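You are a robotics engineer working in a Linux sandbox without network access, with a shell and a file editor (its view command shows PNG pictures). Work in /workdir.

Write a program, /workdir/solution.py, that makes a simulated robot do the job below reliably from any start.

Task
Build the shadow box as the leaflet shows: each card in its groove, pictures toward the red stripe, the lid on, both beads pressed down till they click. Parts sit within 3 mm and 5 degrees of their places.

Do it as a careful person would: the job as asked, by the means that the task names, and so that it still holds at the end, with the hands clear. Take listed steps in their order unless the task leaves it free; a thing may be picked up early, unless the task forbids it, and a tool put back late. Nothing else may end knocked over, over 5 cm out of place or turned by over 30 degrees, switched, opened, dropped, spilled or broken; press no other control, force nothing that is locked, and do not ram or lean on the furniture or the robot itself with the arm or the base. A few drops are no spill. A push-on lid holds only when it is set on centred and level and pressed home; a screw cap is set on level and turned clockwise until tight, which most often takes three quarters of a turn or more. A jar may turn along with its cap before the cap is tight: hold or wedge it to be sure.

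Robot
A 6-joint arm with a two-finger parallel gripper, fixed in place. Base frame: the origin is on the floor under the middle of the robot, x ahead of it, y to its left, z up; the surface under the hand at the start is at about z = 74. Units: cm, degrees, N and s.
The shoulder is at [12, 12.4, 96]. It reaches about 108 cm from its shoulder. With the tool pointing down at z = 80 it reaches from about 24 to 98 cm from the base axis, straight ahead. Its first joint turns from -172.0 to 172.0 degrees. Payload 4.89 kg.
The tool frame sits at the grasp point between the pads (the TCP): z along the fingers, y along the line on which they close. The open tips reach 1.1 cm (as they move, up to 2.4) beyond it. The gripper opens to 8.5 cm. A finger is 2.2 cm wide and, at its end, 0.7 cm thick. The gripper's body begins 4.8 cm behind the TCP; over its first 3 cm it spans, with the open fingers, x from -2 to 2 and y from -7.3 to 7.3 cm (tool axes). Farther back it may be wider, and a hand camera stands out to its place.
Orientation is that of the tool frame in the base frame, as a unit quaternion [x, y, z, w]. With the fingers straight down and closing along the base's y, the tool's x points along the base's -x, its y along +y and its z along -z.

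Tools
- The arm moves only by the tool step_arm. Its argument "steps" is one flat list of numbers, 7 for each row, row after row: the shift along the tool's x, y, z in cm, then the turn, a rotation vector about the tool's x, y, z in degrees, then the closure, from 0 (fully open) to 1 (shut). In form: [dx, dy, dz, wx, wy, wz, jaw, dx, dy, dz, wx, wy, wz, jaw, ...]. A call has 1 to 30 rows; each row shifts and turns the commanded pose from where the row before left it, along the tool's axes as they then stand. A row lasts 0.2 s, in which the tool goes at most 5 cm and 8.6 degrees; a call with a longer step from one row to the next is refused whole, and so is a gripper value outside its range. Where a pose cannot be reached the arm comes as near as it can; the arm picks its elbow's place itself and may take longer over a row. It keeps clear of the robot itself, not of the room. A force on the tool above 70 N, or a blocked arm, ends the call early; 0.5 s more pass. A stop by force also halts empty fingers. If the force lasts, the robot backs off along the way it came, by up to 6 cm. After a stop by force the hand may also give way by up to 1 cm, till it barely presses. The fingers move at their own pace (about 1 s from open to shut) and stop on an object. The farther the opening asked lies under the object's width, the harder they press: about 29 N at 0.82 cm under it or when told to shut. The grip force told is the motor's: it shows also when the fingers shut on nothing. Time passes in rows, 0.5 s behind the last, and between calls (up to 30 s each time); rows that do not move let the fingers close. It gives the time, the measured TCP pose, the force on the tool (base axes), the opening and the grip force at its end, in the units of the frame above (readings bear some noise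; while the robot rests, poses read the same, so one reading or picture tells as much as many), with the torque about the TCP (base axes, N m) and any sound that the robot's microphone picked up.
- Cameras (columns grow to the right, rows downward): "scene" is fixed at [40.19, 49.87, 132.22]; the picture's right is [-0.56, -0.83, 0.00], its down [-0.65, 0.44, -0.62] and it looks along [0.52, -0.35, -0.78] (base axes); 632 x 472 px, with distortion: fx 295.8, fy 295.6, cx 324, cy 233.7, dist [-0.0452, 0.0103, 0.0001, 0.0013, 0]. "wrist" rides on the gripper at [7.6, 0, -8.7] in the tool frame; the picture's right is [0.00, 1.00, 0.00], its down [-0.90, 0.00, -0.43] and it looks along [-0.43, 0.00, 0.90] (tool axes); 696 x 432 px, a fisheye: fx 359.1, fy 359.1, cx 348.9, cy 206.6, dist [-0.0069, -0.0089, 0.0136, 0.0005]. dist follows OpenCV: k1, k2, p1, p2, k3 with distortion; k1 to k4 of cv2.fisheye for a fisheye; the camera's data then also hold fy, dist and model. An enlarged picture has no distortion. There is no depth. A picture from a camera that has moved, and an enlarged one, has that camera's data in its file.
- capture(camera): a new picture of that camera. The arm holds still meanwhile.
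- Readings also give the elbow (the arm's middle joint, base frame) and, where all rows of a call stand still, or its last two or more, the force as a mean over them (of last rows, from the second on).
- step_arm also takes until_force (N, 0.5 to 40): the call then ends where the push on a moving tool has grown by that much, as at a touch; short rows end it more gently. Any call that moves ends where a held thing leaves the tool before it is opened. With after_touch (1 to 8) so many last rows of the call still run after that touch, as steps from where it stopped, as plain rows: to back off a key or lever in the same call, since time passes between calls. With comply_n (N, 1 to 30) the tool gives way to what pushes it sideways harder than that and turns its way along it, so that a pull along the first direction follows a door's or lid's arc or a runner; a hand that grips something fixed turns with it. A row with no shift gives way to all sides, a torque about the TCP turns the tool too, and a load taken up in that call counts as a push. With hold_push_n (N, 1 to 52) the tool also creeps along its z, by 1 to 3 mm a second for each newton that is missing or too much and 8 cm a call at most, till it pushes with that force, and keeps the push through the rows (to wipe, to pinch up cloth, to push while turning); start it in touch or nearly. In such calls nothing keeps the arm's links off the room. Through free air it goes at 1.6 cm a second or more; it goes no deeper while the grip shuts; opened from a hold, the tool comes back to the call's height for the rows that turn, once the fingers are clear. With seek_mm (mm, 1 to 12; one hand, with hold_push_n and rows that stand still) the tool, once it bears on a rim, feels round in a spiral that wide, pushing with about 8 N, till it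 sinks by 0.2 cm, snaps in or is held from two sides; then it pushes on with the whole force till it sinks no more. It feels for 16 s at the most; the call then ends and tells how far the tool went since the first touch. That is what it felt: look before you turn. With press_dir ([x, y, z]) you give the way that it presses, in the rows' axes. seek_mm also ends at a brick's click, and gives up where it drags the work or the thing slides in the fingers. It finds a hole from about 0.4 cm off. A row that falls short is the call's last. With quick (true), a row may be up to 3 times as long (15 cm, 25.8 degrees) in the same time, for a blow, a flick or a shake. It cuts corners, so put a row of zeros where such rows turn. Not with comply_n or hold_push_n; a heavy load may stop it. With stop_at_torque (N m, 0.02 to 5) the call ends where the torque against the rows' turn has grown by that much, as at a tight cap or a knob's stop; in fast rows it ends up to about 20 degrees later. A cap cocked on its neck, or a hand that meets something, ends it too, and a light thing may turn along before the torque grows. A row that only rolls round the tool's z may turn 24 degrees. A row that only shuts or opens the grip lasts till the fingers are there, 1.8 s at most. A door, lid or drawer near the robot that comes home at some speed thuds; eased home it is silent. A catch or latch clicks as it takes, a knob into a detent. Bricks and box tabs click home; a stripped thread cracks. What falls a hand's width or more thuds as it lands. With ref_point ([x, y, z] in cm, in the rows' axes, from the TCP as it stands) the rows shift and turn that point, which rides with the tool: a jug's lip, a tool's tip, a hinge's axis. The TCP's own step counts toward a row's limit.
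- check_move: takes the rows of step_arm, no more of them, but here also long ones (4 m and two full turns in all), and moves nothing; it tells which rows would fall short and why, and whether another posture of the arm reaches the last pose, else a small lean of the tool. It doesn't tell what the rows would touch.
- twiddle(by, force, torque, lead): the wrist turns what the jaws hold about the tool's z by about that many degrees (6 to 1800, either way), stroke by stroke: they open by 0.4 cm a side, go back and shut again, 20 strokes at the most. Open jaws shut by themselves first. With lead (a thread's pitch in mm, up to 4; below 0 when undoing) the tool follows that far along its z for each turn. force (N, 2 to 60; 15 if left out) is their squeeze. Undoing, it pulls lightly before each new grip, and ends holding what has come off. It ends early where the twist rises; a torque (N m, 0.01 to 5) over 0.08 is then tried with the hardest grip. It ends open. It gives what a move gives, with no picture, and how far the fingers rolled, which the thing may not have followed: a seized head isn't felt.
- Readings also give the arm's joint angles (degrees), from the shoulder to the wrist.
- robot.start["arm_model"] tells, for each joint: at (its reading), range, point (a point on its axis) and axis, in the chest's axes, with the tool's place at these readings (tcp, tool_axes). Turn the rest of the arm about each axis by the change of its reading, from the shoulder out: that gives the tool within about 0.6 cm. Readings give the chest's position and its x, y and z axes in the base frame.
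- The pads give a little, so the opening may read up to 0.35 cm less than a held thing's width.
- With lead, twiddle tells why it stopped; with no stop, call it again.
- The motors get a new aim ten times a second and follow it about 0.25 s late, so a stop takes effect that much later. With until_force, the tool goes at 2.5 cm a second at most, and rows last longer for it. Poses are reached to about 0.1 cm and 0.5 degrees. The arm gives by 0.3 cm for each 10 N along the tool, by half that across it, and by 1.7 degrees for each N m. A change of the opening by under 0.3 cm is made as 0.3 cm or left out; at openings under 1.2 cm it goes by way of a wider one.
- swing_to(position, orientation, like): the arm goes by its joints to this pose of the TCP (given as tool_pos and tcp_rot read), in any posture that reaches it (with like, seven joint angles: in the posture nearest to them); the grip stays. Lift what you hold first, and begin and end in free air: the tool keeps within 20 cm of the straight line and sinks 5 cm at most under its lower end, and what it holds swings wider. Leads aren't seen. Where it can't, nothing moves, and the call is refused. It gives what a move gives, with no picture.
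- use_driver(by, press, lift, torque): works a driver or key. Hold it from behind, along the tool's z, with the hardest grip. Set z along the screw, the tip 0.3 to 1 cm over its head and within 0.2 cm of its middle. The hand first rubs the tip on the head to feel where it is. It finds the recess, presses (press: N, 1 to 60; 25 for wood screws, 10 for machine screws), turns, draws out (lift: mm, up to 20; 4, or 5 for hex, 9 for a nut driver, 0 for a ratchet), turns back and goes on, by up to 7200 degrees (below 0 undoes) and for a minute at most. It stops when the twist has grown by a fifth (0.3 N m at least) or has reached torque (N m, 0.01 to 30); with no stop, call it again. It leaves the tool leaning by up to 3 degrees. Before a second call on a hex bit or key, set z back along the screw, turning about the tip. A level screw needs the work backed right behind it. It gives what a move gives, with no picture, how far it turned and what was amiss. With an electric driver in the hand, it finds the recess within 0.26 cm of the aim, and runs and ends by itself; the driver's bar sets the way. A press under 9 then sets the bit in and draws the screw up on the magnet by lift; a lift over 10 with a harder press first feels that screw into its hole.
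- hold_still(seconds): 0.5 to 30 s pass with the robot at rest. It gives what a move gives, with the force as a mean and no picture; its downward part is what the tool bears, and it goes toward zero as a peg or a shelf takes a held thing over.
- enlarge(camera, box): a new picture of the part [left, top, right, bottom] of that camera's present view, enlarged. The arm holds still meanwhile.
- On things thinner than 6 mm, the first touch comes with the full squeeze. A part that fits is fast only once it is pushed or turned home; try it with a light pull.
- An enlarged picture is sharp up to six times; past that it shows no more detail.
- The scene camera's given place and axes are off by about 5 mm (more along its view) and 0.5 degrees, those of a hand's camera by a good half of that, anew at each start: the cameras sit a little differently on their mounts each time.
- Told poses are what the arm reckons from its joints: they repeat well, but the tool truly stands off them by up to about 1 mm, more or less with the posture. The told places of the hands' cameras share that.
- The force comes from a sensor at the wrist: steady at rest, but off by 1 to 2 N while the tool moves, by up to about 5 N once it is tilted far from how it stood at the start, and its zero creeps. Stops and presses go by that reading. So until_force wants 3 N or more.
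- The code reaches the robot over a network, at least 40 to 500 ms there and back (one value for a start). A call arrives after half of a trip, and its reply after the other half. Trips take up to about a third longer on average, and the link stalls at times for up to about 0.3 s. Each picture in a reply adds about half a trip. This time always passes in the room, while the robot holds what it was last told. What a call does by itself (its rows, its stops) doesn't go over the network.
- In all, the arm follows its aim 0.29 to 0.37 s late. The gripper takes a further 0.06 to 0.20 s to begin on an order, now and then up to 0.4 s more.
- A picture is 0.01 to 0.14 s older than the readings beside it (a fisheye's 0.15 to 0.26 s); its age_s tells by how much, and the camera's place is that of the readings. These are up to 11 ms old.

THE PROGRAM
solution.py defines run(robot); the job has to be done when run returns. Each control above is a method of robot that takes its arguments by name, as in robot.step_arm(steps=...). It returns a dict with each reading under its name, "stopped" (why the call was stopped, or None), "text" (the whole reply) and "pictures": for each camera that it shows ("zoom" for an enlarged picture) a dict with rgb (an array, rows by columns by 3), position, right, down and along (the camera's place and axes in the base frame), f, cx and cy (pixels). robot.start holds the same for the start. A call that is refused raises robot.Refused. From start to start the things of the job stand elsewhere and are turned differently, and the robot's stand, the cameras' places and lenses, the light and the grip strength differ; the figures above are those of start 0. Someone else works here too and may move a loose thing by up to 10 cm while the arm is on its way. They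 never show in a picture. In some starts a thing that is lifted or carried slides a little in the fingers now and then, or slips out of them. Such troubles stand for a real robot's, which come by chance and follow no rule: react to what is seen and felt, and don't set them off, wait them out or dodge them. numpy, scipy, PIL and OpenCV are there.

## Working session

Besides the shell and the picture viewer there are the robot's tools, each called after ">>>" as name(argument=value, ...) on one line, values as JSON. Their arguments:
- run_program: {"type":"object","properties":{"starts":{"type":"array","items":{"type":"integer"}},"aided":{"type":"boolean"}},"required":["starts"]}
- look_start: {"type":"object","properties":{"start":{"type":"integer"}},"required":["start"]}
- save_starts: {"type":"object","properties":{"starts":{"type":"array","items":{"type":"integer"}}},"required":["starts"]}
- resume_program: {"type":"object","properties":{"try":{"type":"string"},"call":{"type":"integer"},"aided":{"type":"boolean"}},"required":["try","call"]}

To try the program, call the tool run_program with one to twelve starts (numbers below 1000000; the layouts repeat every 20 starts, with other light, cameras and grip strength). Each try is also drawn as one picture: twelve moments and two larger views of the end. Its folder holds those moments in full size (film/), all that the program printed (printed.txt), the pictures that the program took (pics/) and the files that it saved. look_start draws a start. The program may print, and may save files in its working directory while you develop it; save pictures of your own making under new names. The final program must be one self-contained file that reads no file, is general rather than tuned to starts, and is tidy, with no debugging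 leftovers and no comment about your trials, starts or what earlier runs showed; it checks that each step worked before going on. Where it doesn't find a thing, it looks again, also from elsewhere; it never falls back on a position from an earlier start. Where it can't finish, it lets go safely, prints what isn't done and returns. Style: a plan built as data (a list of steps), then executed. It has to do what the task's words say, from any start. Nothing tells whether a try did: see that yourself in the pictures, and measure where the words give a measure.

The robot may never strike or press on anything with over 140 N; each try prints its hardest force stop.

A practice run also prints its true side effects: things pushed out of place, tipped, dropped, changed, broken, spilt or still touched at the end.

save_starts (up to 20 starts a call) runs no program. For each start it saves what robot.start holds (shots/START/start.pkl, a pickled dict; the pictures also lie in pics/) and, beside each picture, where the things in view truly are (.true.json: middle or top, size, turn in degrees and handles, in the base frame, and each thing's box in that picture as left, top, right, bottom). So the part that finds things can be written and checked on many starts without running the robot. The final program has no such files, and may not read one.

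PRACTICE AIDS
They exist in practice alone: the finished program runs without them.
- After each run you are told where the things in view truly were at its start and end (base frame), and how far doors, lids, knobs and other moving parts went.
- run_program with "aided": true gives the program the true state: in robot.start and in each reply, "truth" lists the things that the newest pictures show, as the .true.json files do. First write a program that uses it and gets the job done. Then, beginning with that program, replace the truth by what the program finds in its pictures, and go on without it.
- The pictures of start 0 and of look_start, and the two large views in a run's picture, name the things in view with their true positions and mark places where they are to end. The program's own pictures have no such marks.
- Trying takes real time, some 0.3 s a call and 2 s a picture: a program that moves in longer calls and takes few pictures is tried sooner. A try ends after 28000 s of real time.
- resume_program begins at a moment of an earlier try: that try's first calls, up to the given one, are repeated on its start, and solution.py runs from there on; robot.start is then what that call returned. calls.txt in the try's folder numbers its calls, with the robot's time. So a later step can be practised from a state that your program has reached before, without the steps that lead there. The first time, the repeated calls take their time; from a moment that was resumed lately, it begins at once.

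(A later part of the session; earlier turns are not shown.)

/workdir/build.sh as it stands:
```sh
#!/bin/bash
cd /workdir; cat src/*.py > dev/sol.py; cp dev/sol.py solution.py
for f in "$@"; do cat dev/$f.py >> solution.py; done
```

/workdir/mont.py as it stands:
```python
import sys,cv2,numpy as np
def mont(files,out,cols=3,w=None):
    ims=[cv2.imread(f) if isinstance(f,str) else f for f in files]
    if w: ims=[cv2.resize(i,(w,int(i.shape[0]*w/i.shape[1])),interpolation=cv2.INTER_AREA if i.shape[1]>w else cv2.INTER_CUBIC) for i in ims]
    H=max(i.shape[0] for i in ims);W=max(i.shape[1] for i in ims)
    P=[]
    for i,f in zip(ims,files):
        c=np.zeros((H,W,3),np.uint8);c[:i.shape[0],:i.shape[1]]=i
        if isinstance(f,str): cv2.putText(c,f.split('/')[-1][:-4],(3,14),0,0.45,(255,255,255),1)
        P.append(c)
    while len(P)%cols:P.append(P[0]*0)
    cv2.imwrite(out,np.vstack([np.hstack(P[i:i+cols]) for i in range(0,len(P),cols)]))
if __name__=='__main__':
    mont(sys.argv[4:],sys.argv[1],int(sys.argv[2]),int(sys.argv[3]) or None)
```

View /workdir/pics/m.png

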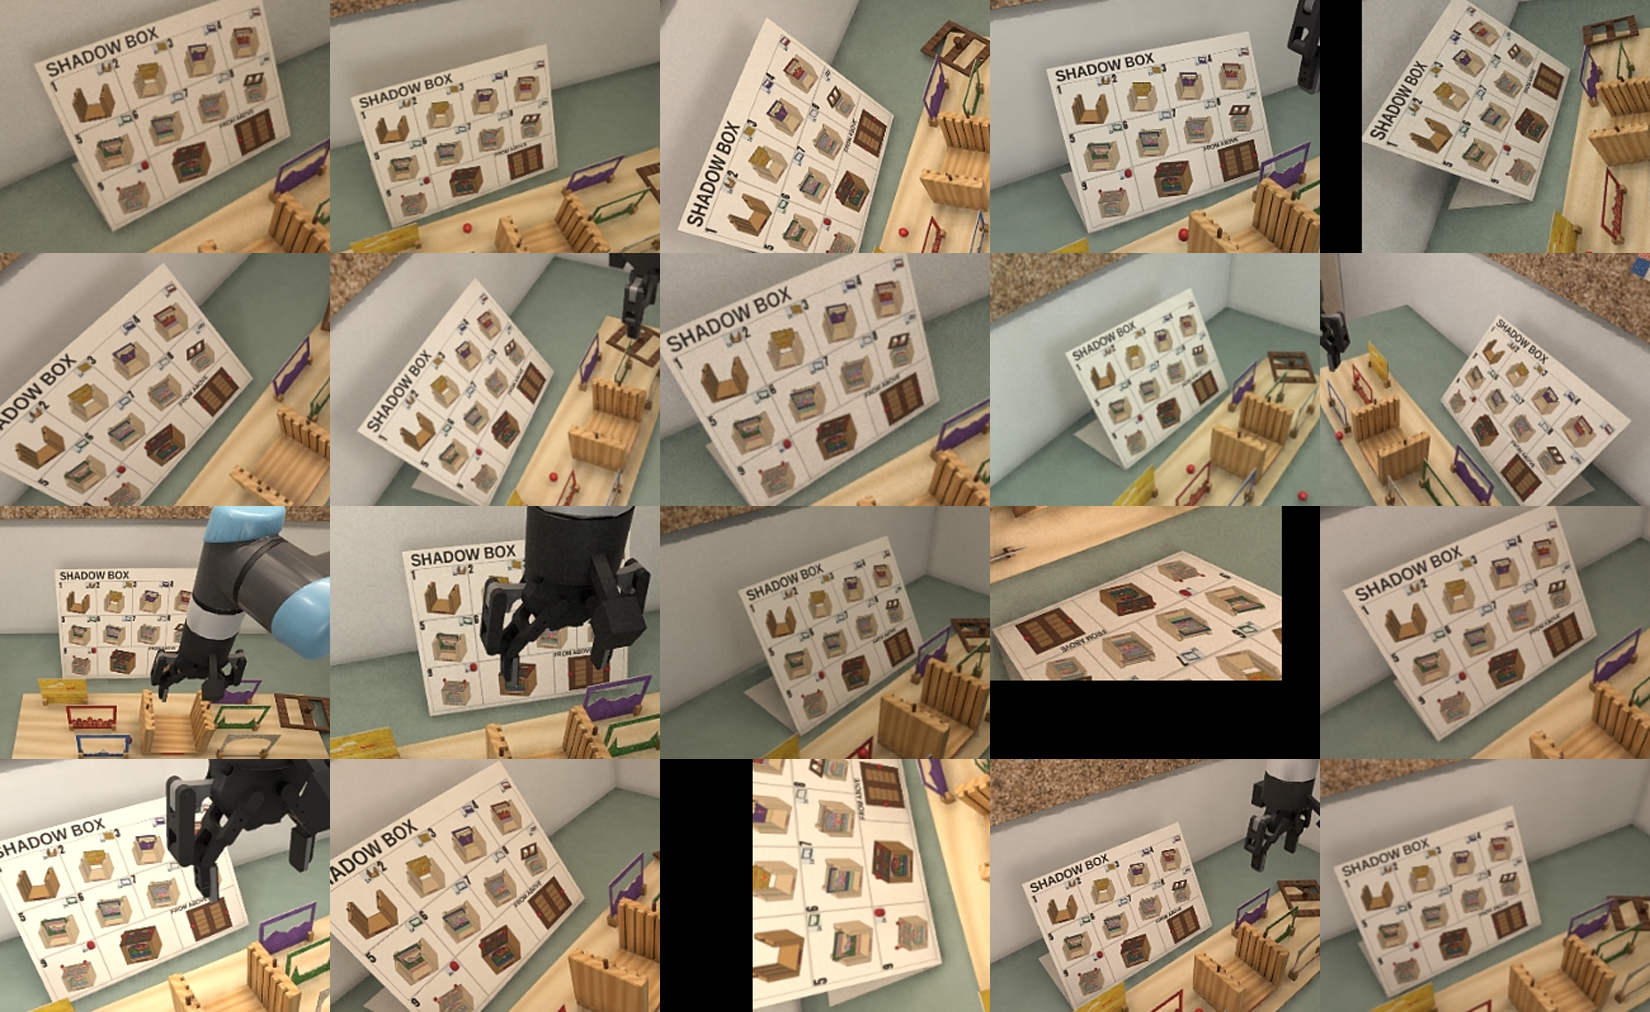

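```bash
cd /workdir && ls runs/005_start{1,4,2}/pics/*.png; cat runs/005_start4/solution.py | tail -25; python mont.py pics/m.png 4 400 runs/005_start{1,2,4,5}/pics/*zoom.png
```

```text
runs/005_start1/pics/000_scene.png
runs/005_start1/pics/000_wrist.png
runs/005_start1/pics/003_wrist.png
runs/005_start1/pics/006_wrist.png
runs/005_start1/pics/010_zoom.png
runs/005_start1/pics/015_zoom.png
runs/005_start1/pics/020_zoom.png
runs/005_start2/pics/000_scene.png
runs/005_start2/pics/000_wrist.png
runs/005_start2/pics/003_wrist.png
runs/005_start2/pics/006_wrist.png
runs/005_start2/pics/010_zoom.png
runs/005_start2/pics/015_zoom.png
runs/005_start2/pics/020_zoom.png
runs/005_start4/pics/000_scene.png
runs/005_start4/pics/000_wrist.png
runs/005_start4/pics/003_wrist.png
runs/005_start4/pics/006_wrist.png
runs/005_start4/pics/010_zoom.png
runs/005_start4/pics/015_zoom.png
runs/005_start4/pics/020_zoom.png
    c=wristcam(a); u,v=project(c,P)
    u=np.clip(u,half,696-half); v=np.clip(v,half,432-half)
    return a.r.enlarge(camera='wrist',box=[int(u-half),int(v-half),int(u+half),int(v+half)])
def look(a,P,R,dist,dv=0):
    """put the camera at dist from P, P seen dv degrees above the optical axis"""
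    ang=np.radians(25.4-dv); ray=np.array([-np.sin(ang),0,np.cos(ang)])
    a.go(np.array(P)-R@(np.array([7.6,0,-8.7])+dist*ray),R)
    a.last=a.r.hold_still(seconds=0.5)
def run(robot):
    a=Arm(robot)
    th={}
    def note(r):
        for t in r.get('truth',[]): th[(t['name'],tuple(t['centre']))]=t
    note(robot.start)
    g=[t for t in th.values() if t['name'].startswith('green')][0]; yaw=g['yaw']+90
    K=Rot.from_euler('z',yaw,degrees=True).as_matrix(); o=np.array(g['centre'])-K@[2.5,-18,5]
    a.go([*a.p[:2],108]); a.go(o+K@[0,22,32],down(180+yaw)); note(robot.capture(camera='wrist'))
    a.go(o+K@[0,22,32],down(90+yaw)); note(robot.capture(camera='wrist'))
    for t in list(th.values()):
        if 'bead' in t['name']:
            print(t, K.T@(t['centre']-o))
            if t['tilt']>0:
                for y in (90,180,270):
                    R=down(y+yaw); a.go([*a.p[:2],102],R)
                    look(a,t['centre'],R,30,-8 if y!=90 else 22); zoom(a,t['centre'],30)
```

View /workdir/pics/m.png

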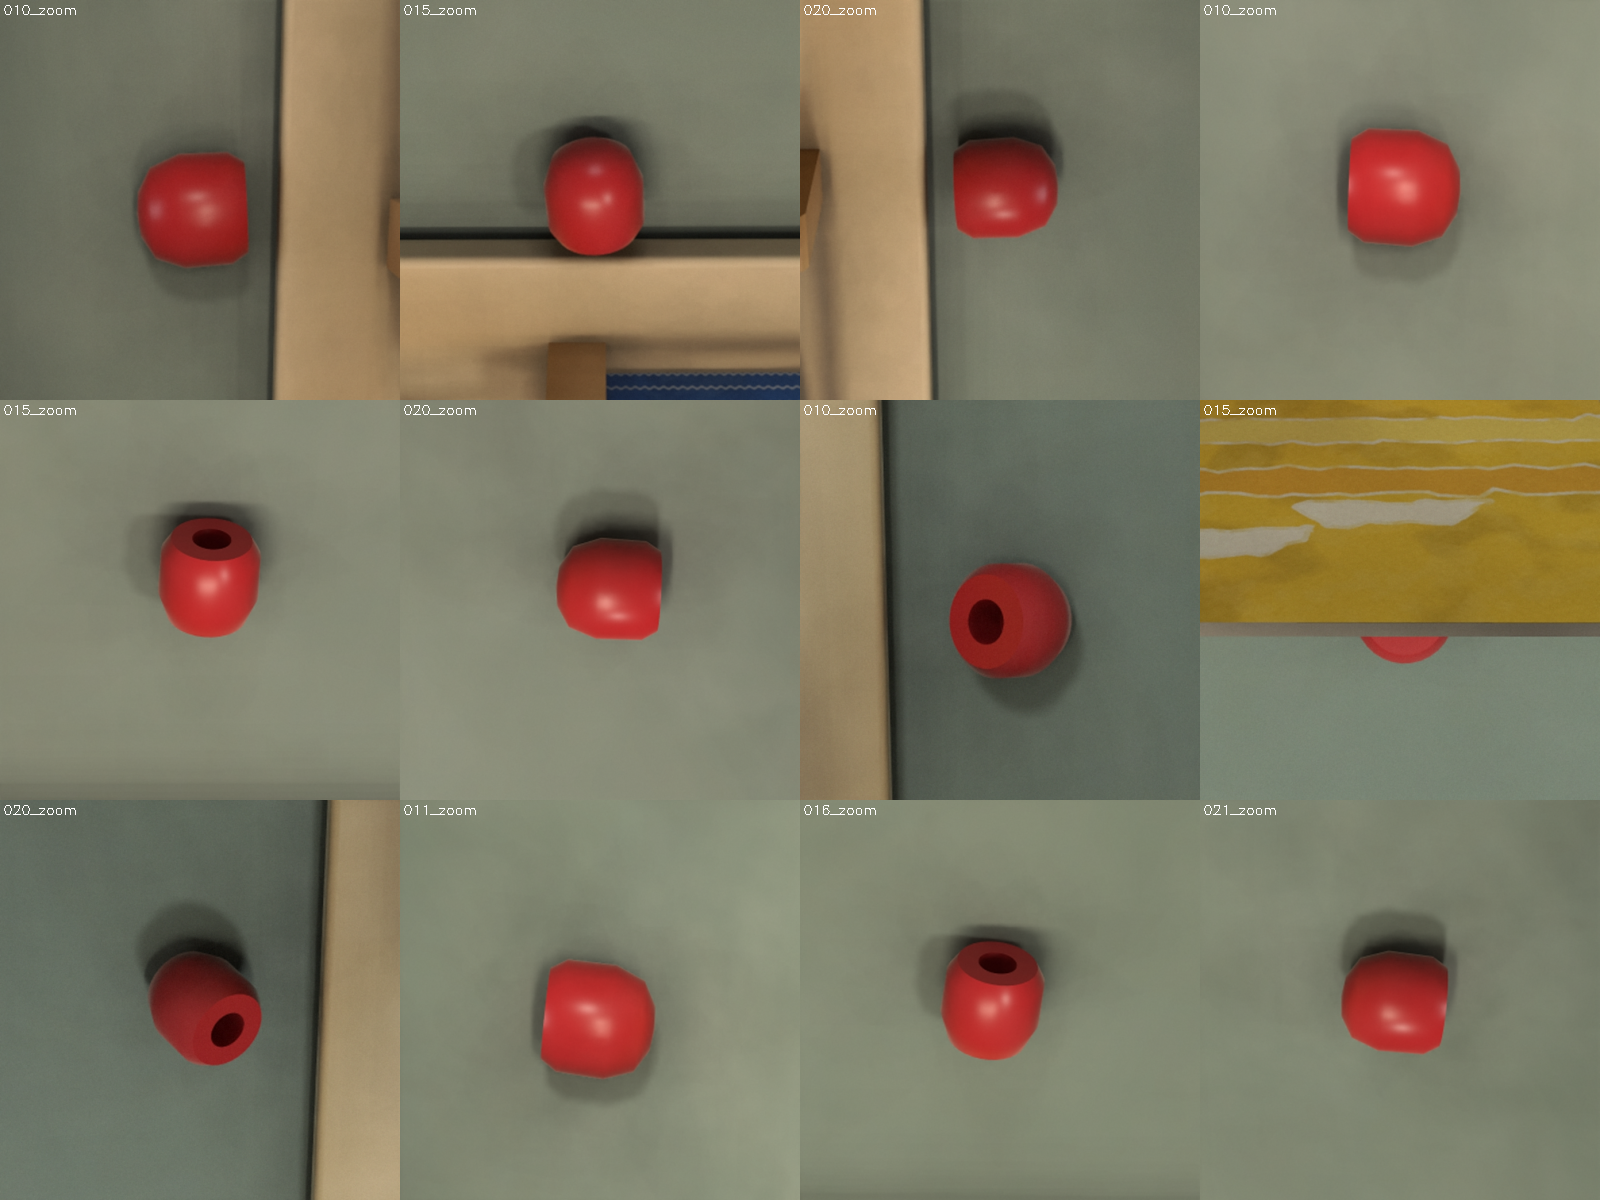

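```bash
cd /workdir && ./build.sh dbg
```

```text
(no output)
```

>>> run_program(starts=[1,2,3,4,5,6,7,8], aided=true)

```text
start 1: the program ran to its end; ended at 25 s after 17 calls; force stops 0; side effects: none; picture: runs/008_start1/film.png
truly, at the start (base frame, cm): yellow sunset card middle [71.5, 67.0, 80.1], turned -90.0 degrees; purple hill card middle [71.5, 20.0, 80.1], turned -90.0 degrees; red town card middle [62.5, 59.0, 80.1], turned -90.0 degrees; green tree card middle [62.5, 20.0, 80.1], turned -90.0 degrees; blue river card middle [53.5, 56.0, 80.1], turned -90.0 degrees; cream arch card middle [53.5, 20.0, 80.1], turned -90.0 degrees; slotted lid middle [63.1, 0.4, 76.6], turned 176.0 degrees; red end bead middle [71.1, 50.2, 76.1], turned 83.0 degrees; red end bead middle [48.9, 50.6, 75.0], turned -86.0 degrees; grooved case middle [60.0, 38.0, 81.8], turned -90.0 degrees; shadow box project board middle [63.0, 38.0, 75.7], turned -90.0 degrees
truly, at the end (base frame, cm): yellow sunset card middle [71.5, 67.0, 80.1], turned -90.0 degrees; purple hill card middle [71.5, 20.0, 80.1], turned -90.0 degrees; red town card middle [62.5, 59.0, 80.1], turned -90.0 degrees; green tree card middle [62.5, 20.0, 80.1], turned -90.0 degrees; blue river card middle [53.5, 56.0, 80.1], turned -90.0 degrees; cream arch card middle [53.5, 20.0, 80.1], turned -90.0 degrees; slotted lid middle [63.1, 0.4, 76.6], turned 176.0 degrees; red end bead middle [71.1, 50.2, 76.1], turned 83.0 degrees; red end bead middle [48.9, 50.6, 75.0], turned -86.0 degrees; grooved case middle [60.0, 38.0, 81.8], turned -90.0 degrees; shadow box project board middle [63.0, 38.0, 75.7], turned -90.0 degrees; shadow box leaflet middle [87.8, 44.6,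 87.3], turned -87.0 degrees
EXC

start 2: the program ran to its end; ended at 284 s after 204 calls; force stops 0; side effects: none; picture: runs/008_start2/film.png
truly, at the start (base frame, cm): yellow sunset card middle [71.5, 57.0, 80.1], turned -90.0 degrees; purple hill card middle [71.5, 10.0, 80.1], turned -90.0 degrees; red town card middle [62.5, 49.0, 80.1], turned -90.0 degrees; green tree card middle [62.5, 10.0, 80.1], turned -90.0 degrees; blue river card middle [53.5, 46.0, 80.1], turned -90.0 degrees; cream arch card middle [53.5, 10.0, 80.1], turned -90.0 degrees; slotted lid middle [71.1, -8.5, 76.6], turned 157.0 degrees; red end bead middle [44.0, 38.1, 74.9], turned 87.0 degrees; red end bead middle [70.7, 44.4, 76.1], turned 163.0 degrees
truly, at the end (base frame, cm): yellow sunset card middle [64.8, 27.9, 81.7], turned -90.0 degrees; purple hill card middle [62.9, 28.0, 81.7], turned -90.0 degrees; red town card middle [60.9, 28.0, 81.7], turned -90.0 degrees; green tree card middle [59.1, 28.0, 81.7], turned -90.0 degrees; blue river card middle [57.2, 28.0, 81.7], turned -90.0 degrees; cream arch card middle [55.3, 28.0, 81.7], turned -90.0 degrees; slotted lid middle [71.1, -8.5, 76.6], turned 157.0 degrees; red end bead middle [44.0, 38.1, 74.9], turned 87.0 degrees; red end bead middle [70.7, 44.4, 76.1], turned 163.0 degrees; grooved case middle [60.0, 28.0, 81.8], turned -90.0 degrees; shadow box project board middle [63.0, 28.0, 75.7], turned -90.0 degrees; shadow box leaflet middle [90.6, 35.9, 87.3], turned -86.0 degrees

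start 3: the program ran to its end; ended at 283 s after 202 calls; force stops 0; side effects: none; picture: runs/008_start3/film.png
truly, at the start (base frame, cm): yellow sunset card middle [66.5, 57.0, 80.1], turned -90.0 degrees; purple hill card middle [66.5, 10.0, 80.1], turned -90.0 degrees; red town card middle [57.5, 49.0, 80.1], turned -90.0 degrees; green tree card middle [57.5, 10.0, 80.1], turned -90.0 degrees; blue river card middle [48.5, 46.0, 80.1], turned -90.0 degrees; cream arch card middle [48.5, 10.0, 80.1], turned -90.0 degrees; slotted lid middle [59.0, -16.1, 76.5], turned -107.0 degrees; red end bead middle [66.3, 33.2, 76.1], turned 81.0 degrees; grooved case middle [55.0, 28.0, 81.8], turned -90.0 degrees; shadow box project board middle [58.0, 28.0, 75.7], turned -90.0 degrees
truly, at the end (base frame, cm): yellow sunset card middle [59.5, 27.9, 81.7], turned -91.0 degrees; purple hill card middle [57.6, 27.8, 81.7], turned -91.0 degrees; red town card middle [55.6, 27.9, 81.7], turned -91.0 degrees; green tree card middle [53.8, 28.0, 81.7], turned -91.0 degrees; blue river card middle [48.5, 45.9, 80.1], turned -90.0 degrees; cream arch card middle [50.0, 28.0, 81.7], turned -91.0 degrees; slotted lid middle [58.6, -16.2, 76.5], turned -107.0 degrees; red end bead middle [69.4, 53.9, 76.1], turned -91.0 degrees; red end bead middle [66.2, 33.1, 76.1], turned 81.0 degrees; grooved case middle [54.7, 27.9, 81.8], turned -91.0 degrees; shadow box project board middle [57.9, 27.9, 75.7], turned -91.0 degrees; shadow box leaflet middle [84.3, 24.8, 87.3], turned -96.0 degrees

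start 4: the program ran to its end; ended at 50 s after 32 calls; force stops 0; side effects: none; picture: runs/008_start4/film.png
truly, at the start (base frame, cm): yellow sunset card middle [76.5, 37.0, 80.1], turned -90.0 degrees; purple hill card middle [76.5, -10.0, 80.1], turned -90.0 degrees; red town card middle [67.5, 29.0, 80.1], turned -90.0 degrees; green tree card middle [67.5, -10.0, 80.1], turned -90.0 degrees; blue river card middle [58.5, 26.0, 80.1], turned -90.0 degrees; cream arch card middle [58.5, -10.0, 80.1], turned -90.0 degrees; slotted lid middle [75.1, -34.7, 76.6], turned 12.0 degrees; red end bead middle [73.1, 37.3, 76.1], turned 114.0 degrees; red end bead middle [82.9, 40.3, 75.0], turned -53.0 degrees
truly, at the end (base frame, cm): yellow sunset card middle [72.1, 21.7, 80.0], turned -89.0 degrees; purple hill card middle [76.5, -10.0, 80.1], turned -90.0 degrees; red town card middle [67.5, 29.0, 80.1], turned -90.0 degrees; green tree card middle [67.5, -10.0, 80.1], turned -90.0 degrees; blue river card middle [58.5, 26.0, 80.1], turned -90.0 degrees; cream arch card middle [58.5, -10.0, 80.1], turned -90.0 degrees; slotted lid middle [75.1, -34.7, 76.6], turned 12.0 degrees; red end bead middle [73.1, 37.3, 76.1], turned 114.0 degrees; red end bead middle [82.9, 40.3, 75.0], turned -53.0 degrees; grooved case middle [65.0, 8.0, 81.8], turned -90.0 degrees; shadow box project board middle [68.0, 8.0, 75.7], turned -90.0 degrees; shadow box leaflet middle [96.4, 0.3, 87.3], turned -93.0 degrees
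EXC

start 5: the program ran to its end; ended at 28 s after 17 calls; force stops 0; side effects: none; picture: runs/008_start5/film.png
truly, at the start (base frame, cm): yellow sunset card middle [66.5, 67.0, 80.1], turned -90.0 degrees; purple hill card middle [66.5, 20.0, 80.1], turned -90.0 degrees; red town card middle [57.5, 59.0, 80.1], turned -90.0 degrees; green tree card middle [57.5, 20.0, 80.1], turned -90.0 degrees; blue river card middle [48.5, 56.0, 80.1], turned -90.0 degrees; cream arch card middle [48.5, 20.0, 80.1], turned -90.0 degrees; slotted lid middle [65.7, -4.1, 76.6], turned 111.0 degrees; red end bead middle [61.3, 58.1, 76.1], turned 160.0 degrees; red end bead middle [39.1, 67.8, 74.9], turned 83.0 degrees; grooved case middle [55.0, 38.0, 81.8], turned -90.0 degrees; shadow box project board middle [58.0, 38.0, 75.7], turned -90.0 degrees
truly, at the end (base frame, cm): yellow sunset card middle [66.5, 67.0, 80.1], turned -90.0 degrees; purple hill card middle [66.5, 20.0, 80.1], turned -90.0 degrees; red town card middle [57.5, 59.0, 80.1], turned -90.0 degrees; green tree card middle [57.5, 20.0, 80.1], turned -90.0 degrees; blue river card middle [48.5, 56.0, 80.1], turned -90.0 degrees; cream arch card middle [48.5, 20.0, 80.1], turned -90.0 degrees; slotted lid middle [65.7, -4.1, 76.6], turned 111.0 degrees; red end bead middle [61.3, 58.1, 76.1], turned 160.0 degrees; red end bead middle [39.1, 67.8, 74.9], turned 83.0 degrees; grooved case middle [55.0, 38.0, 81.8], turned -90.0 degrees; shadow box project board middle [58.0, 38.0, 75.7], turned -90.0 degrees; shadow box leaflet middle [85.4, 45.1, 87.3], turned -93.0 degrees
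EXC

start 6: the program ran to its end; ended at 283 s after 209 calls; force stops 0; side effects: none; picture: runs/008_start6/film.png
truly, at the start (base frame, cm): yellow sunset card middle [66.5, 52.0, 80.1], turned -90.0 degrees; purple hill card middle [66.5, 5.0, 80.1], turned -90.0 degrees; red town card middle [57.5, 44.0, 80.1], turned -90.0 degrees; green tree card middle [57.5, 5.0, 80.1], turned -90.0 degrees; blue river card middle [48.5, 41.0, 80.1], turned -90.0 degrees; cream arch card middle [48.5, 5.0, 80.1], turned -90.0 degrees; slotted lid middle [57.1, -11.1, 76.6], turned -17.0 degrees; red end bead middle [63.2, 37.3, 76.1], turned -140.0 degrees; red end bead middle [52.4, 47.4, 76.1], turned 151.0 degrees; grooved case middle [55.0, 23.0, 81.8], turned -90.0 degrees; shadow box project board middle [58.0, 23.0, 75.7], turned -90.0 degrees; shadow box leaflet middle [85.1, 28.7, 87.3], turned -87.0 degrees
truly, at the end (base frame, cm): yellow sunset card middle [59.8, 23.0, 81.7], turned -90.0 degrees; purple hill card middle [57.9, 23.0, 81.7], turned -90.0 degrees; red town card middle [55.9, 23.0, 81.7], turned -90.0 degrees; green tree card middle [54.1, 23.0, 81.7], turned -90.0 degrees; blue river card middle [52.2, 22.9, 81.7], turned -90.0 degrees; cream arch card middle [50.3, 22.9, 81.7], turned -90.0 degrees; slotted lid middle [57.1, -11.1, 76.6], turned -17.0 degrees; red end bead middle [63.2, 37.3, 76.1], turned -140.0 degrees; red end bead middle [52.4, 47.4, 76.1], turned 151.0 degrees; grooved case middle [55.0, 23.0, 81.8], turned -90.0 degrees; shadow box project board middle [58.0, 23.0, 75.7], turned -90.0 degrees; shadow box leaflet middle [85.1, 28.7, 87.3], turned -87.0 degrees

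start 7: the program ran to its end; ended at 344 s after 205 calls; force stops 0; side effects: none; picture: runs/008_start7/film.png
truly, at the start (base frame, cm): yellow sunset card middle [66.5, 57.0, 80.1], turned -90.0 degrees; purple hill card middle [66.5, 10.0, 80.1], turned -90.0 degrees; red town card middle [57.5, 49.0, 80.1], turned -90.0 degrees; green tree card middle [57.5, 10.0, 80.1], turned -90.0 degrees; blue river card middle [48.5, 46.0, 80.1], turned -90.0 degrees; cream arch card middle [48.5, 10.0, 80.1], turned -90.0 degrees; slotted lid middle [60.5, -14.2, 76.6], turned -56.0 degrees; red end bead middle [54.3, 56.3, 76.1], turned 60.0 degrees; grooved case middle [55.0, 28.0, 81.8], turned -90.0 degrees; shadow box project board middle [58.0, 28.0, 75.7], turned -90.0 degrees
truly, at the end (base frame, cm): yellow sunset card middle [59.7, 28.0, 81.7], turned -90.0 degrees; purple hill card middle [57.8, 28.1, 81.7], turned -90.0 degrees; red town card middle [56.0, 28.0, 81.7], turned -90.0 degrees; green tree card middle [54.0, 27.9, 81.7], turned -90.0 degrees; blue river card middle [52.1, 28.0, 81.7], turned -90.0 degrees; cream arch card middle [50.3, 28.0, 81.7], turned -90.0 degrees; slotted lid middle [60.5, -14.2, 76.6], turned -56.0 degrees; red end bead middle [54.3, 56.3, 76.1], turned 60.0 degrees; red end bead middle [70.0, 61.9, 76.1], turned 59.0 degrees; grooved case middle [55.0, 28.0, 81.8], turned -90.0 degrees; shadow box project board middle [58.0, 28.0, 75.7], turned -90.0 degrees; shadow box leaflet middle [85.1, 27.4, 87.3], turned -85.0 degrees

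start 8: the program ran to its end; ended at 307 s after 208 calls; force stops 0; side effects: none; picture: runs/008_start8/film.png
truly, at the start (base frame, cm): yellow sunset card middle [76.5, 27.0, 80.1], turned -90.0 degrees; purple hill card middle [76.5, -20.0, 80.1], turned -90.0 degrees; red town card middle [67.5, 19.0, 80.1], turned -90.0 degrees; green tree card middle [67.5, -20.0, 80.1], turned -90.0 degrees; blue river card middle [58.5, 16.0, 80.1], turned -90.0 degrees; cream arch card middle [58.5, -20.0, 80.1], turned -90.0 degrees; slotted lid middle [71.6, -42.9, 76.6], turned 124.0 degrees; red end bead middle [49.0, 2.4, 75.0], turned -94.0 degrees; red end bead middle [73.5, 10.7, 76.1], turned -53.0 degrees; grooved case middle [65.0, -2.0, 81.8], turned -90.0 degrees
truly, at the end (base frame, cm): yellow sunset card middle [69.8, -2.1, 81.7], turned -90.0 degrees; purple hill card middle [67.9, -2.0, 81.7], turned -90.0 degrees; red town card middle [66.0, -2.1, 81.7], turned -90.0 degrees; green tree card middle [64.0, -2.1, 81.7], turned -90.0 degrees; blue river card middle [62.1, -2.0, 81.7], turned -90.0 degrees; cream arch card middle [60.3, -1.9, 81.7], turned -90.0 degrees; slotted lid middle [71.6, -42.9, 76.6], turned 124.0 degrees; red end bead middle [49.0, 2.4, 75.0], turned -94.0 degrees; red end bead middle [73.5, 10.7, 76.1], turned -53.0 degrees; grooved case middle [65.0, -2.0, 81.8], turned -90.0 degrees; shadow box project board middle [68.0, -2.0, 75.7], turned -90.0 degrees; shadow box leaflet middle [94.2, -3.4, 87.3], turned -96.0 degrees
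```

```bash
cd /workdir; for s in 1 5; do tail -8 runs/008_start$s/log.txt; done; echo ---4; tail -22 runs/008_start4/log.txt | cut -c1-330; echo; for s in 2 3 6 7 8; do echo == $s; grep -E "in tool|gripped|^rise|^track" runs/008_start$s/log.txt | cut -c1-130 | paste - - - - | awk '{$1=$1};1' | cut -c1-250; done
```

```text
    ~~~~~~~^^^^^^^^^^^^^^^^^^^^^^^^^^^^^^^^
  File "solution.py", line 575, in go
    self.arm.travel(pose, self.kit[2, 3] + height)
    ~~~~~~~~~~~~~~~^^^^^^^^^^^^^^^^^^^^^^^^^^^^^^^
  File "solution.py", line 502, in travel
    raise Trouble("the arm can't get there")
<run_path>.Trouble: the arm can't get there

    ~~~~~~~^^^^^^^^^^^^^^^^^^^^^^^^^^^^^^^^
  File "solution.py", line 575, in go
    self.arm.travel(pose, self.kit[2, 3] + height)
    ~~~~~~~~~~~~~~~^^^^^^^^^^^^^^^^^^^^^^^^^^^^^^^
  File "solution.py", line 502, in travel
    raise Trouble("the arm can't get there")
<run_path>.Trouble: the arm can't get there

---4
gripped 0.18 [0.79 0.34 0.2 ]
   [30] PIC 8 enlarge [290  20 410 140] w 0.18
      truth yellow sunset card (76.4, 37.0, 80.1) -90.0 1 in tool [ 0.033 -0.007  6.07 ]
rise None 0.18
   [32] t=49.8 step_arm stopped in row 13: the held thing left the tool; the commanded pose is now the measured one ['heard: thud', 'stopped in row 13: the held thing left the tool; the commanded pose is now the measured one'] [0.1 0.3 0. ] 0.0 ['heard', 'stopped in row 13']
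Traceback (most recent call last):
  File "solution.py", line 683, in run
    try: _run(_Spy(robot))
         ~~~~^^^^^^^^^^^^^
  File "solution.py", line 651, in run
    job.card(i, i)
    ~~~~~~~~^^^^^^
  File "solution.py", line 632, in card
    self.go(shift(z=above) @ self.kit @ seat @ grasp, 26.5)
    ~~~~~~~^^^^^^^^^^^^^^^^^^^^^^^^^^^^^^^^^^^^^^^^^^^^^^^^
  File "solution.py", line 575, in go
    self.arm.travel(pose, self.kit[2, 3] + height)
    ~~~~~~~~~~~~~~~^^^^^^^^^^^^^^^^^^^^^^^^^^^^^^^
  File "solution.py", line 505, in travel
    raise Trouble(f"stopped on the way: {stop}")
<run_path>.Trouble: stopped on the way: stopped in row 13: the held thing left the tool; the commanded pose is now the measured one


== 2
gripped 0.2 [ 0.49 -0.56 0.83] rise None 0.2 truth yellow sunset card (64.7, 28.0, 92.5) -90.0 0 in tool [-0.01 -0.036 5.99 ] track [ 0.007 -0.041 -0.058 -0.001 -0.009 0.005] 0.746
truth yellow sunset card (64.8, 27.9, 81.7) -90.0 0 in tool [-0.106 0.039 8.94 ] gripped 0.2 [-0.67 -0.34 0.45] truth purple hill card (71.6, 10.0, 80.1) -90.0 1 in tool [-0.023 -0.027 5.83 ] rise None 0.2
truth purple hill card (62.9, 28.0, 92.4) -90.0 0 in tool [0.042 0.022 5.85 ] track [-0.005 -0.007 0.037 0.001 -0.008 -0.014] 0.676 gripped 0.2 [0.28 0.58 0.15] rise None 0.2
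truth red town card (61.0, 28.0, 92.5) -90.0 0 in tool [0.056 0.07 5.94 ] track [ 0.011 0.018 0.028 0.001 -0.006 -0.021] 0.637 truth red town card (61.0, 28.0, 81.7) -90.0 0 in tool [0.005 0.07 8.91 ] gripped 0.2 [0.3 0. 0.63]
rise None 0.2 truth green tree card (59.1, 28.0, 92.5) -90.0 1 in tool [0.034 0.039 5.95 ] track [ 0.004 0.001 -0.001 0.001 -0.006 -0.005] 0.614 truth green tree card (59.1, 28.0, 81.7) -90.0 0 in tool [0.045 0.01 8.95 ]
gripped 0.2 [ 0.62 -0.23 0.38] truth blue river card (53.5, 46.0, 80.1) -90.0 1 in tool [-0.01 0.103 5.94 ] rise None 0.2 truth blue river card (57.3, 27.9, 92.5) -90.0 1 in tool [-0.045 0.061 6. ]
track [-0.001 0.027 0.016 0.001 0. -0.02 ] 0.572 truth blue river card (57.2, 28.0, 81.7) -90.0 0 in tool [0.014 0.04 8.92 ] gripped 0.2 [ 0.31 -0.6 0.28] rise None 0.2
truth cream arch card (55.4, 28.1, 92.4) -90.0 0 in tool [0.11 0.04 6.01] track [ 0.005 -0.003 -0.015 0. -0.004 -0. ] 0.535
== 3
gripped 0.19 [-5.89 -2.01 0.79] truth yellow sunset card (66.6, 57.0, 80.1) -90.0 2 in tool [ 0.437 -0.152 6.161] rise None 0.19 truth yellow sunset card (59.7, 28.1, 92.3) -91.0 0 in tool [ 0.451 -0.007 6.221]
track [-0.098 -0.031 0.013 0. 0.018 0.277] 0.761 gripped 0.19 [ 1.89 -0.23 -0.42] truth purple hill card (66.5, 10.0, 80.1) -90.0 1 in tool [0.371 0.067 6.261] rise None 0.19
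truth purple hill card (57.9, 28.1, 92.3) -91.0 0 in tool [0.305 0.052 6.322] track [-0.034 -0.008 -0.066 -0.001 0.017 -0.028] 0.752 gripped 0.19 [-1.08 0.19 -0.38] truth red town card (57.7, 49.0, 80.1) -90.0 1 in tool [ 0.326 -0.042 6.149]
rise None 0.19 truth red town card (56.0, 28.0, 92.3) -91.0 0 in tool [0.272 0.038 6.16 ] track [-0.055 -0.012 0.02 -0.001 0.01 -0.309] 0.665 gripped 0.19 [ 4.93 -1.07 -0.51]
truth green tree card (57.3, 10.0, 80.1) -90.0 1 in tool [0.331 0.091 6.181] rise None 0.19 truth green tree card (53.9, 28.2, 92.4) -91.0 0 in tool [ 0.362 -0.02 6.131] track [-0.075 -0.005 0.05 -0.001 0.002 0.117] 0.282
gripped 0.19 [ 0.15 0.24 -0.39] truth blue river card (48.6, 46.0, 80.1) -91.0 0 in tool [0.084 0.043 6.28 ] rise stopped in row 6: the held thing left the tool; the commanded pose is now the measured one 0.0 track [-0.032 0.007 0.017 -0. -0.002 0.16
gripped 0.19 [ 0.51 -0.1 -0.37] truth cream arch card (48.2, 10.0, 80.1) -91.0 1 in tool [0.127 0.102 6.312] rise None 0.19 truth cream arch card (50.1, 28.0, 92.3) -91.0 0 in tool [0.16 0.039 6.33 ]
track [-0.022 -0.015 -0.014 -0.002 -0.003 -0.111] 0.299
== 6
gripped 0.21 [-0.22 0.23 0.31] rise None 0.21 truth yellow sunset card (59.7, 22.9, 92.4) -90.0 1 in tool [-0.015 -0.012 5.85 ] track [-0.01 0.122 0.06 -0.004 0.003 -0.009] 0.746
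truth yellow sunset card (59.8, 23.0, 81.7) -90.0 0 in tool [-0.112 0.123 8.83 ] gripped 0.21 [0.31 0.59 0.18] rise None 0.21 truth purple hill card (57.8, 23.1, 92.4) -90.0 0 in tool [0.03 0.06 5.85]
track [-0.012 -0.005 -0.027 -0.003 0.004 -0.005] 0.726 truth purple hill card (57.9, 23.0, 81.7) -90.0 0 in tool [0.03 0.12 8.85] gripped 0.21 [-0.22 0.26 0.49] rise None 0.21
truth red town card (56.1, 23.0, 92.4) -90.0 0 in tool [-0.08 0.1 5.85] track [ 0.011 -0.027 -0.022 -0.004 0.001 0.003] 0.676 truth red town card (56.0, 23.0, 81.7) -90.0 0 in tool [-0.08 0.07 8.8 ] gripped 0.21 [-0.35 0.52 0.53]
truth green tree card (57.5, 5.0, 80.1) -90.0 1 in tool [-0.054 0.119 5.841] rise None 0.21 truth green tree card (54.0, 23.1, 92.4) -90.0 0 in tool [-0.032 0.112 5.8 ] track [-0.011 -0.002 0.029 -0.004 0.004 0.016] 0.646
truth green tree card (54.1, 23.0, 81.7) -90.0 0 in tool [0.066 0.325 8.887] gripped 0.21 [-0.32 0.36 0.4 ] rise None 0.21 truth blue river card (52.3, 23.1, 92.4) -90.0 0 in tool [-0.026 0.11 5.87 ]
track [ 0. 0.006 -0.009 -0.002 0.003 0.003] 0.612 truth blue river card (52.2, 22.9, 81.7) -90.0 0 in tool [-0.093 0.157 8.951] gripped 0.21 [-0.02 0.18 0.67] rise None 0.21
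truth cream arch card (50.3, 22.9, 92.6) -90.0 0 in tool [-0.104 0.068 5.76 ] track [ 0.025 -0.003 -0.014 -0.003 0.001 0.006] 0.606 truth cream arch card (50.3, 22.9, 81.7) -90.0 0 in tool [-0.147 0.168 8.82 ]
== 7
gripped 0.21 [-0.85 -0.82 0.66] truth yellow sunset card (66.5, 57.0, 80.1) -90.0 1 in tool [-0.082 0.105 5.93 ] rise None 0.21 truth yellow sunset card (59.8, 27.9, 92.5) -90.0 1 in tool [-0.072 -0.016 5.96 ]
track [ 0.013 0.024 -0.045 -0.006 -0.013 -0.001] 0.744 truth yellow sunset card (59.7, 28.0, 81.7) -90.0 0 in tool [ 0.068 -0.037 8.99 ] gripped 0.21 [-0.87 -0.38 0.68] rise None 0.21
truth purple hill card (57.9, 27.9, 92.3) -90.0 0 in tool [-0.089 0.025 5.96 ] track [-0.003 -0.011 0.019 -0.004 -0.013 -0.047] 0.717 gripped 0.21 [-0.69 -0.78 1.51] rise None 0.21
truth red town card (56.0, 28.1, 92.4) -90.0 0 in tool [0.058 0.102 5.92 ] track [-0.005 0.015 -0.008 -0.003 -0.008 -0.004] 0.684 truth red town card (56.0, 28.0, 81.7) -90.0 0 in tool [-0.007 0.033 8.93 ] gripped 0.21 [-1.74 0.76 1.14]
rise None 0.21 truth green tree card (54.1, 28.0, 92.4) -90.0 0 in tool [-0.078 0.065 5.93 ] track [ 0.028 -0.043 0.023 -0.003 -0.006 -0.017] 0.681 gripped 0.21 [ 0.12 -0.42 1.71]
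rise None 0.21 truth blue river card (52.4, 28.1, 92.3) -90.0 0 in tool [0.086 0.087 5.9 ] track [-0.004 0.022 0.035 -0.001 -0.006 0.096] 0.608 truth blue river card (52.2, 28.0, 81.7) -90.0 0 in tool [0.11 0.03 8.96]
gripped 0.21 [-1.37 0.05 0.98] truth cream arch card (48.6, 10.0, 80.1) -90.0 1 in tool [0.064 0.023 5.99 ] rise None 0.21 truth cream arch card (50.2, 28.1, 92.3) -90.0 0 in tool [0.061 0.022 6.07 ]
track [-0.014 -0.011 0.01 -0.002 -0.006 -0.038] 0.632 truth cream arch card (50.3, 28.0, 81.7) -90.0 0 in tool [0.053 0.047 8.99 ]
== 8
gripped 0.19 [ 0.17 0.28 -0.22] rise None 0.19 truth yellow sunset card (69.6, -2.1, 92.4) -90.0 0 in tool [-0.085 0.058 5.9 ] track [ 0.023 0.001 -0.002 0. 0.007 -0.035] 0.746
truth yellow sunset card (69.8, -2.0, 81.7) -90.0 0 in tool [0.075 0.14 8.881] gripped 0.19 [-0.6 0.72 0.29] rise None 0.19 truth purple hill card (67.9, -1.9, 92.2) -90.0 0 in tool [0.085 0.049 5.97 ]
track [-0.013 0.028 -0.019 -0. 0.009 -0.056] 0.732 truth purple hill card (67.9, -2.0, 81.7) -90.0 0 in tool [0.004 0.193 8.97 ] gripped 0.19 [0. 0.48 0.24] rise None 0.19
truth red town card (65.9, -2.0, 92.5) -90.0 1 in tool [0.008 0.015 5.83 ] track [ 0.009 -0.031 0.028 0. 0.004 0.003] 0.649 truth red town card (66.0, -2.0, 81.7) -90.0 0 in tool [0.053 0.098 8.781] gripped 0.19 [-0.53 0.42 0.01]
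rise None 0.19 truth green tree card (64.1, -2.1, 92.4) -90.0 0 in tool [-0.042 0.058 5.86 ] track [-0.003 -0.002 -0.017 0.001 0.003 -0.015] 0.595 gripped 0.19 [-0.61 0.09 -0.01]
rise None 0.19 truth blue river card (62.0, -2.0, 92.5) -90.0 0 in tool [0.013 0.017 5.84 ] track [ 0.016 -0.024 -0.006 0. 0.004 -0.065] 0.588 truth blue river card (62.2, -2.0, 81.7) -90.0 0 in tool [-0.005 0.13 8.891]
gripped 0.19 [-0.72 0.51 0.23] rise None 0.19 truth cream arch card (60.3, -2.0, 92.4) -90.0 0 in tool [0.066 0.01 5.77 ] track [ 0. 0.021 -0. 0. 0.004 -0.034] 0.616
truth blue river card (62.1, -2.0, 81.7) -90.0 0 in tool [0.036 1.88 8.8 ] truth cream arch card (60.3, -1.9, 81.7) -90.0 0 in tool [0.116 0.079 8.8 ]
```

View /workdir/runs/008_start4/film.png

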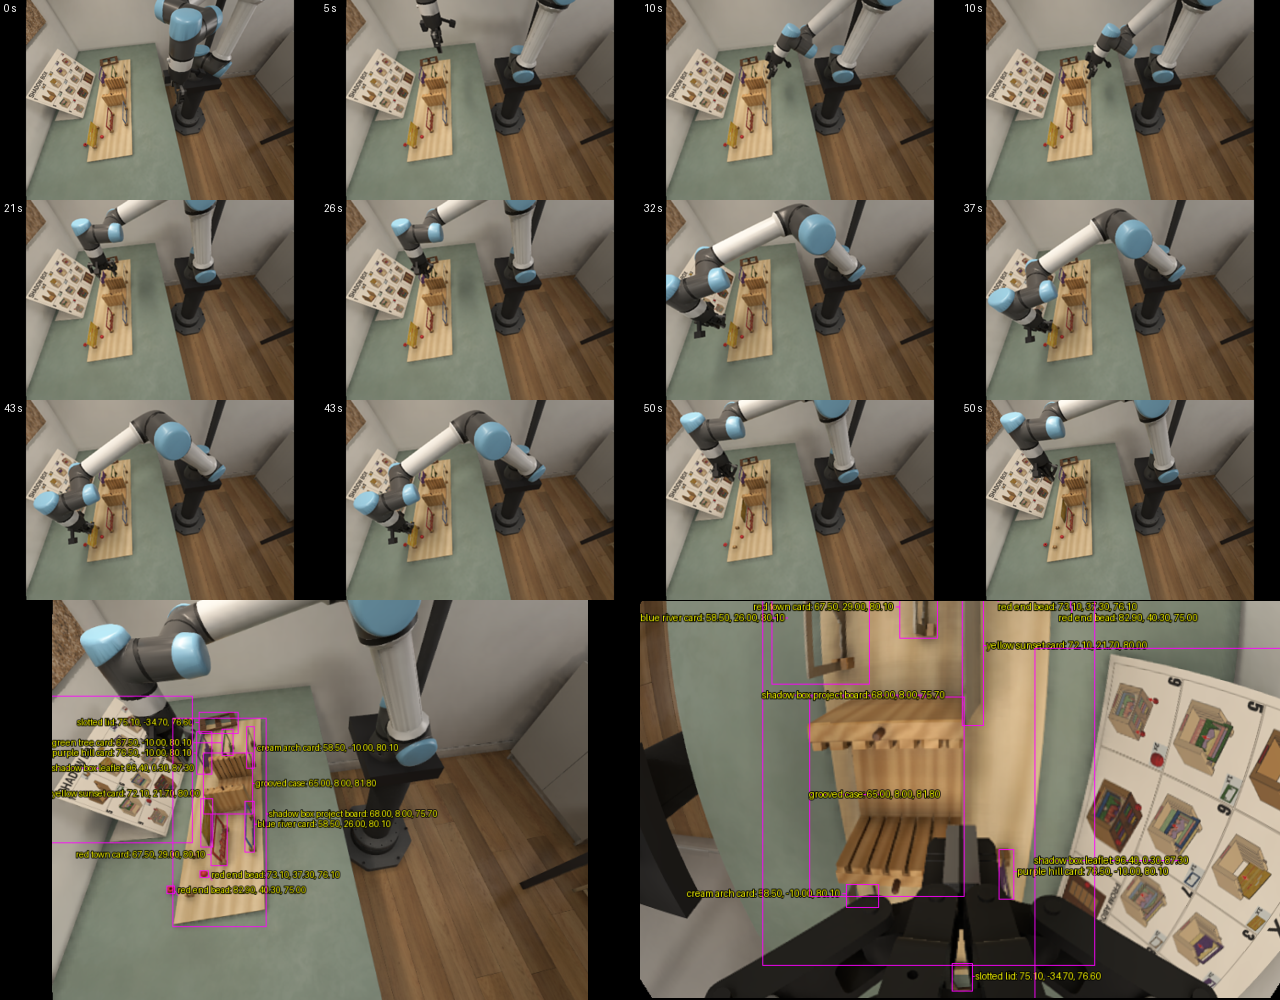

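```bash
cd /workdir
grep -E "^(board|case|calib)" runs/008_start*/log.txt | cut -c1-170; python mont.py pics/m.png 3 520 $(ls runs/008_start3/pics/*.png | sed -n 3,8p)
```

```text
runs/008_start1/log.txt:board 0.862
runs/008_start1/log.txt:case 0.528
runs/008_start1/log.txt:calibration [ 0.052  0.115 -0.096 -0.012  0.034 -0.003 -0.422  0.096  0.268  0.354  0.537] [0.832 0.741 0.726]
runs/008_start2/log.txt:board 0.764
runs/008_start2/log.txt:case 0.69
runs/008_start2/log.txt:calibration [-0.007  0.421 -0.063  0.087  0.137 -0.256  0.249  0.27  -0.051  0.333 -0.111] [0.889 0.842 0.766]
runs/008_start3/log.txt:board 0.677
runs/008_start3/log.txt:case 0.624
runs/008_start3/log.txt:calibration [ 0.296  0.056 -0.617 -0.126 -0.336  0.275  0.064 -0.242  0.323  0.774 -0.442] [0.789 0.198 0.274]
runs/008_start4/log.txt:board 0.716
runs/008_start4/log.txt:case 0.586
runs/008_start4/log.txt:calibration [-0.113 -0.053 -0.299 -0.095  0.202 -0.337 -0.047 -0.074  0.019  0.336  0.122] [0.856 0.813 0.779]
runs/008_start5/log.txt:board 0.72
runs/008_start5/log.txt:case 0.646
runs/008_start5/log.txt:calibration [ 0.123 -0.056 -0.47  -0.168  0.002 -0.619  0.281 -0.071  0.074  0.498  0.356] [0.876 0.831 0.807]
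runs/008_start6/log.txt:board 0.72
runs/008_start6/log.txt:case 0.652
runs/008_start6/log.txt:calibration [ 0.145 -0.083  0.255 -0.122  0.112  0.097 -0.001  0.194  0.377 -0.199  0.385] [0.879 0.831 0.449]
runs/008_start7/log.txt:board 0.781
runs/008_start7/log.txt:case 0.58
runs/008_start7/log.txt:calibration [-0.289  0.079  0.144 -0.013  0.064  0.081  0.348  0.209 -0.24   0.013 -0.048] [0.872 0.793 0.774]
runs/008_start8/log.txt:board 0.794
runs/008_start8/log.txt:case 0.593
runs/008_start8/log.txt:calibration [-0.04   0.064  0.035 -0.326  0.196 -0.171 -0.117  0.334  0.192  0.169  0.412] [0.874 0.791 0.791]
```

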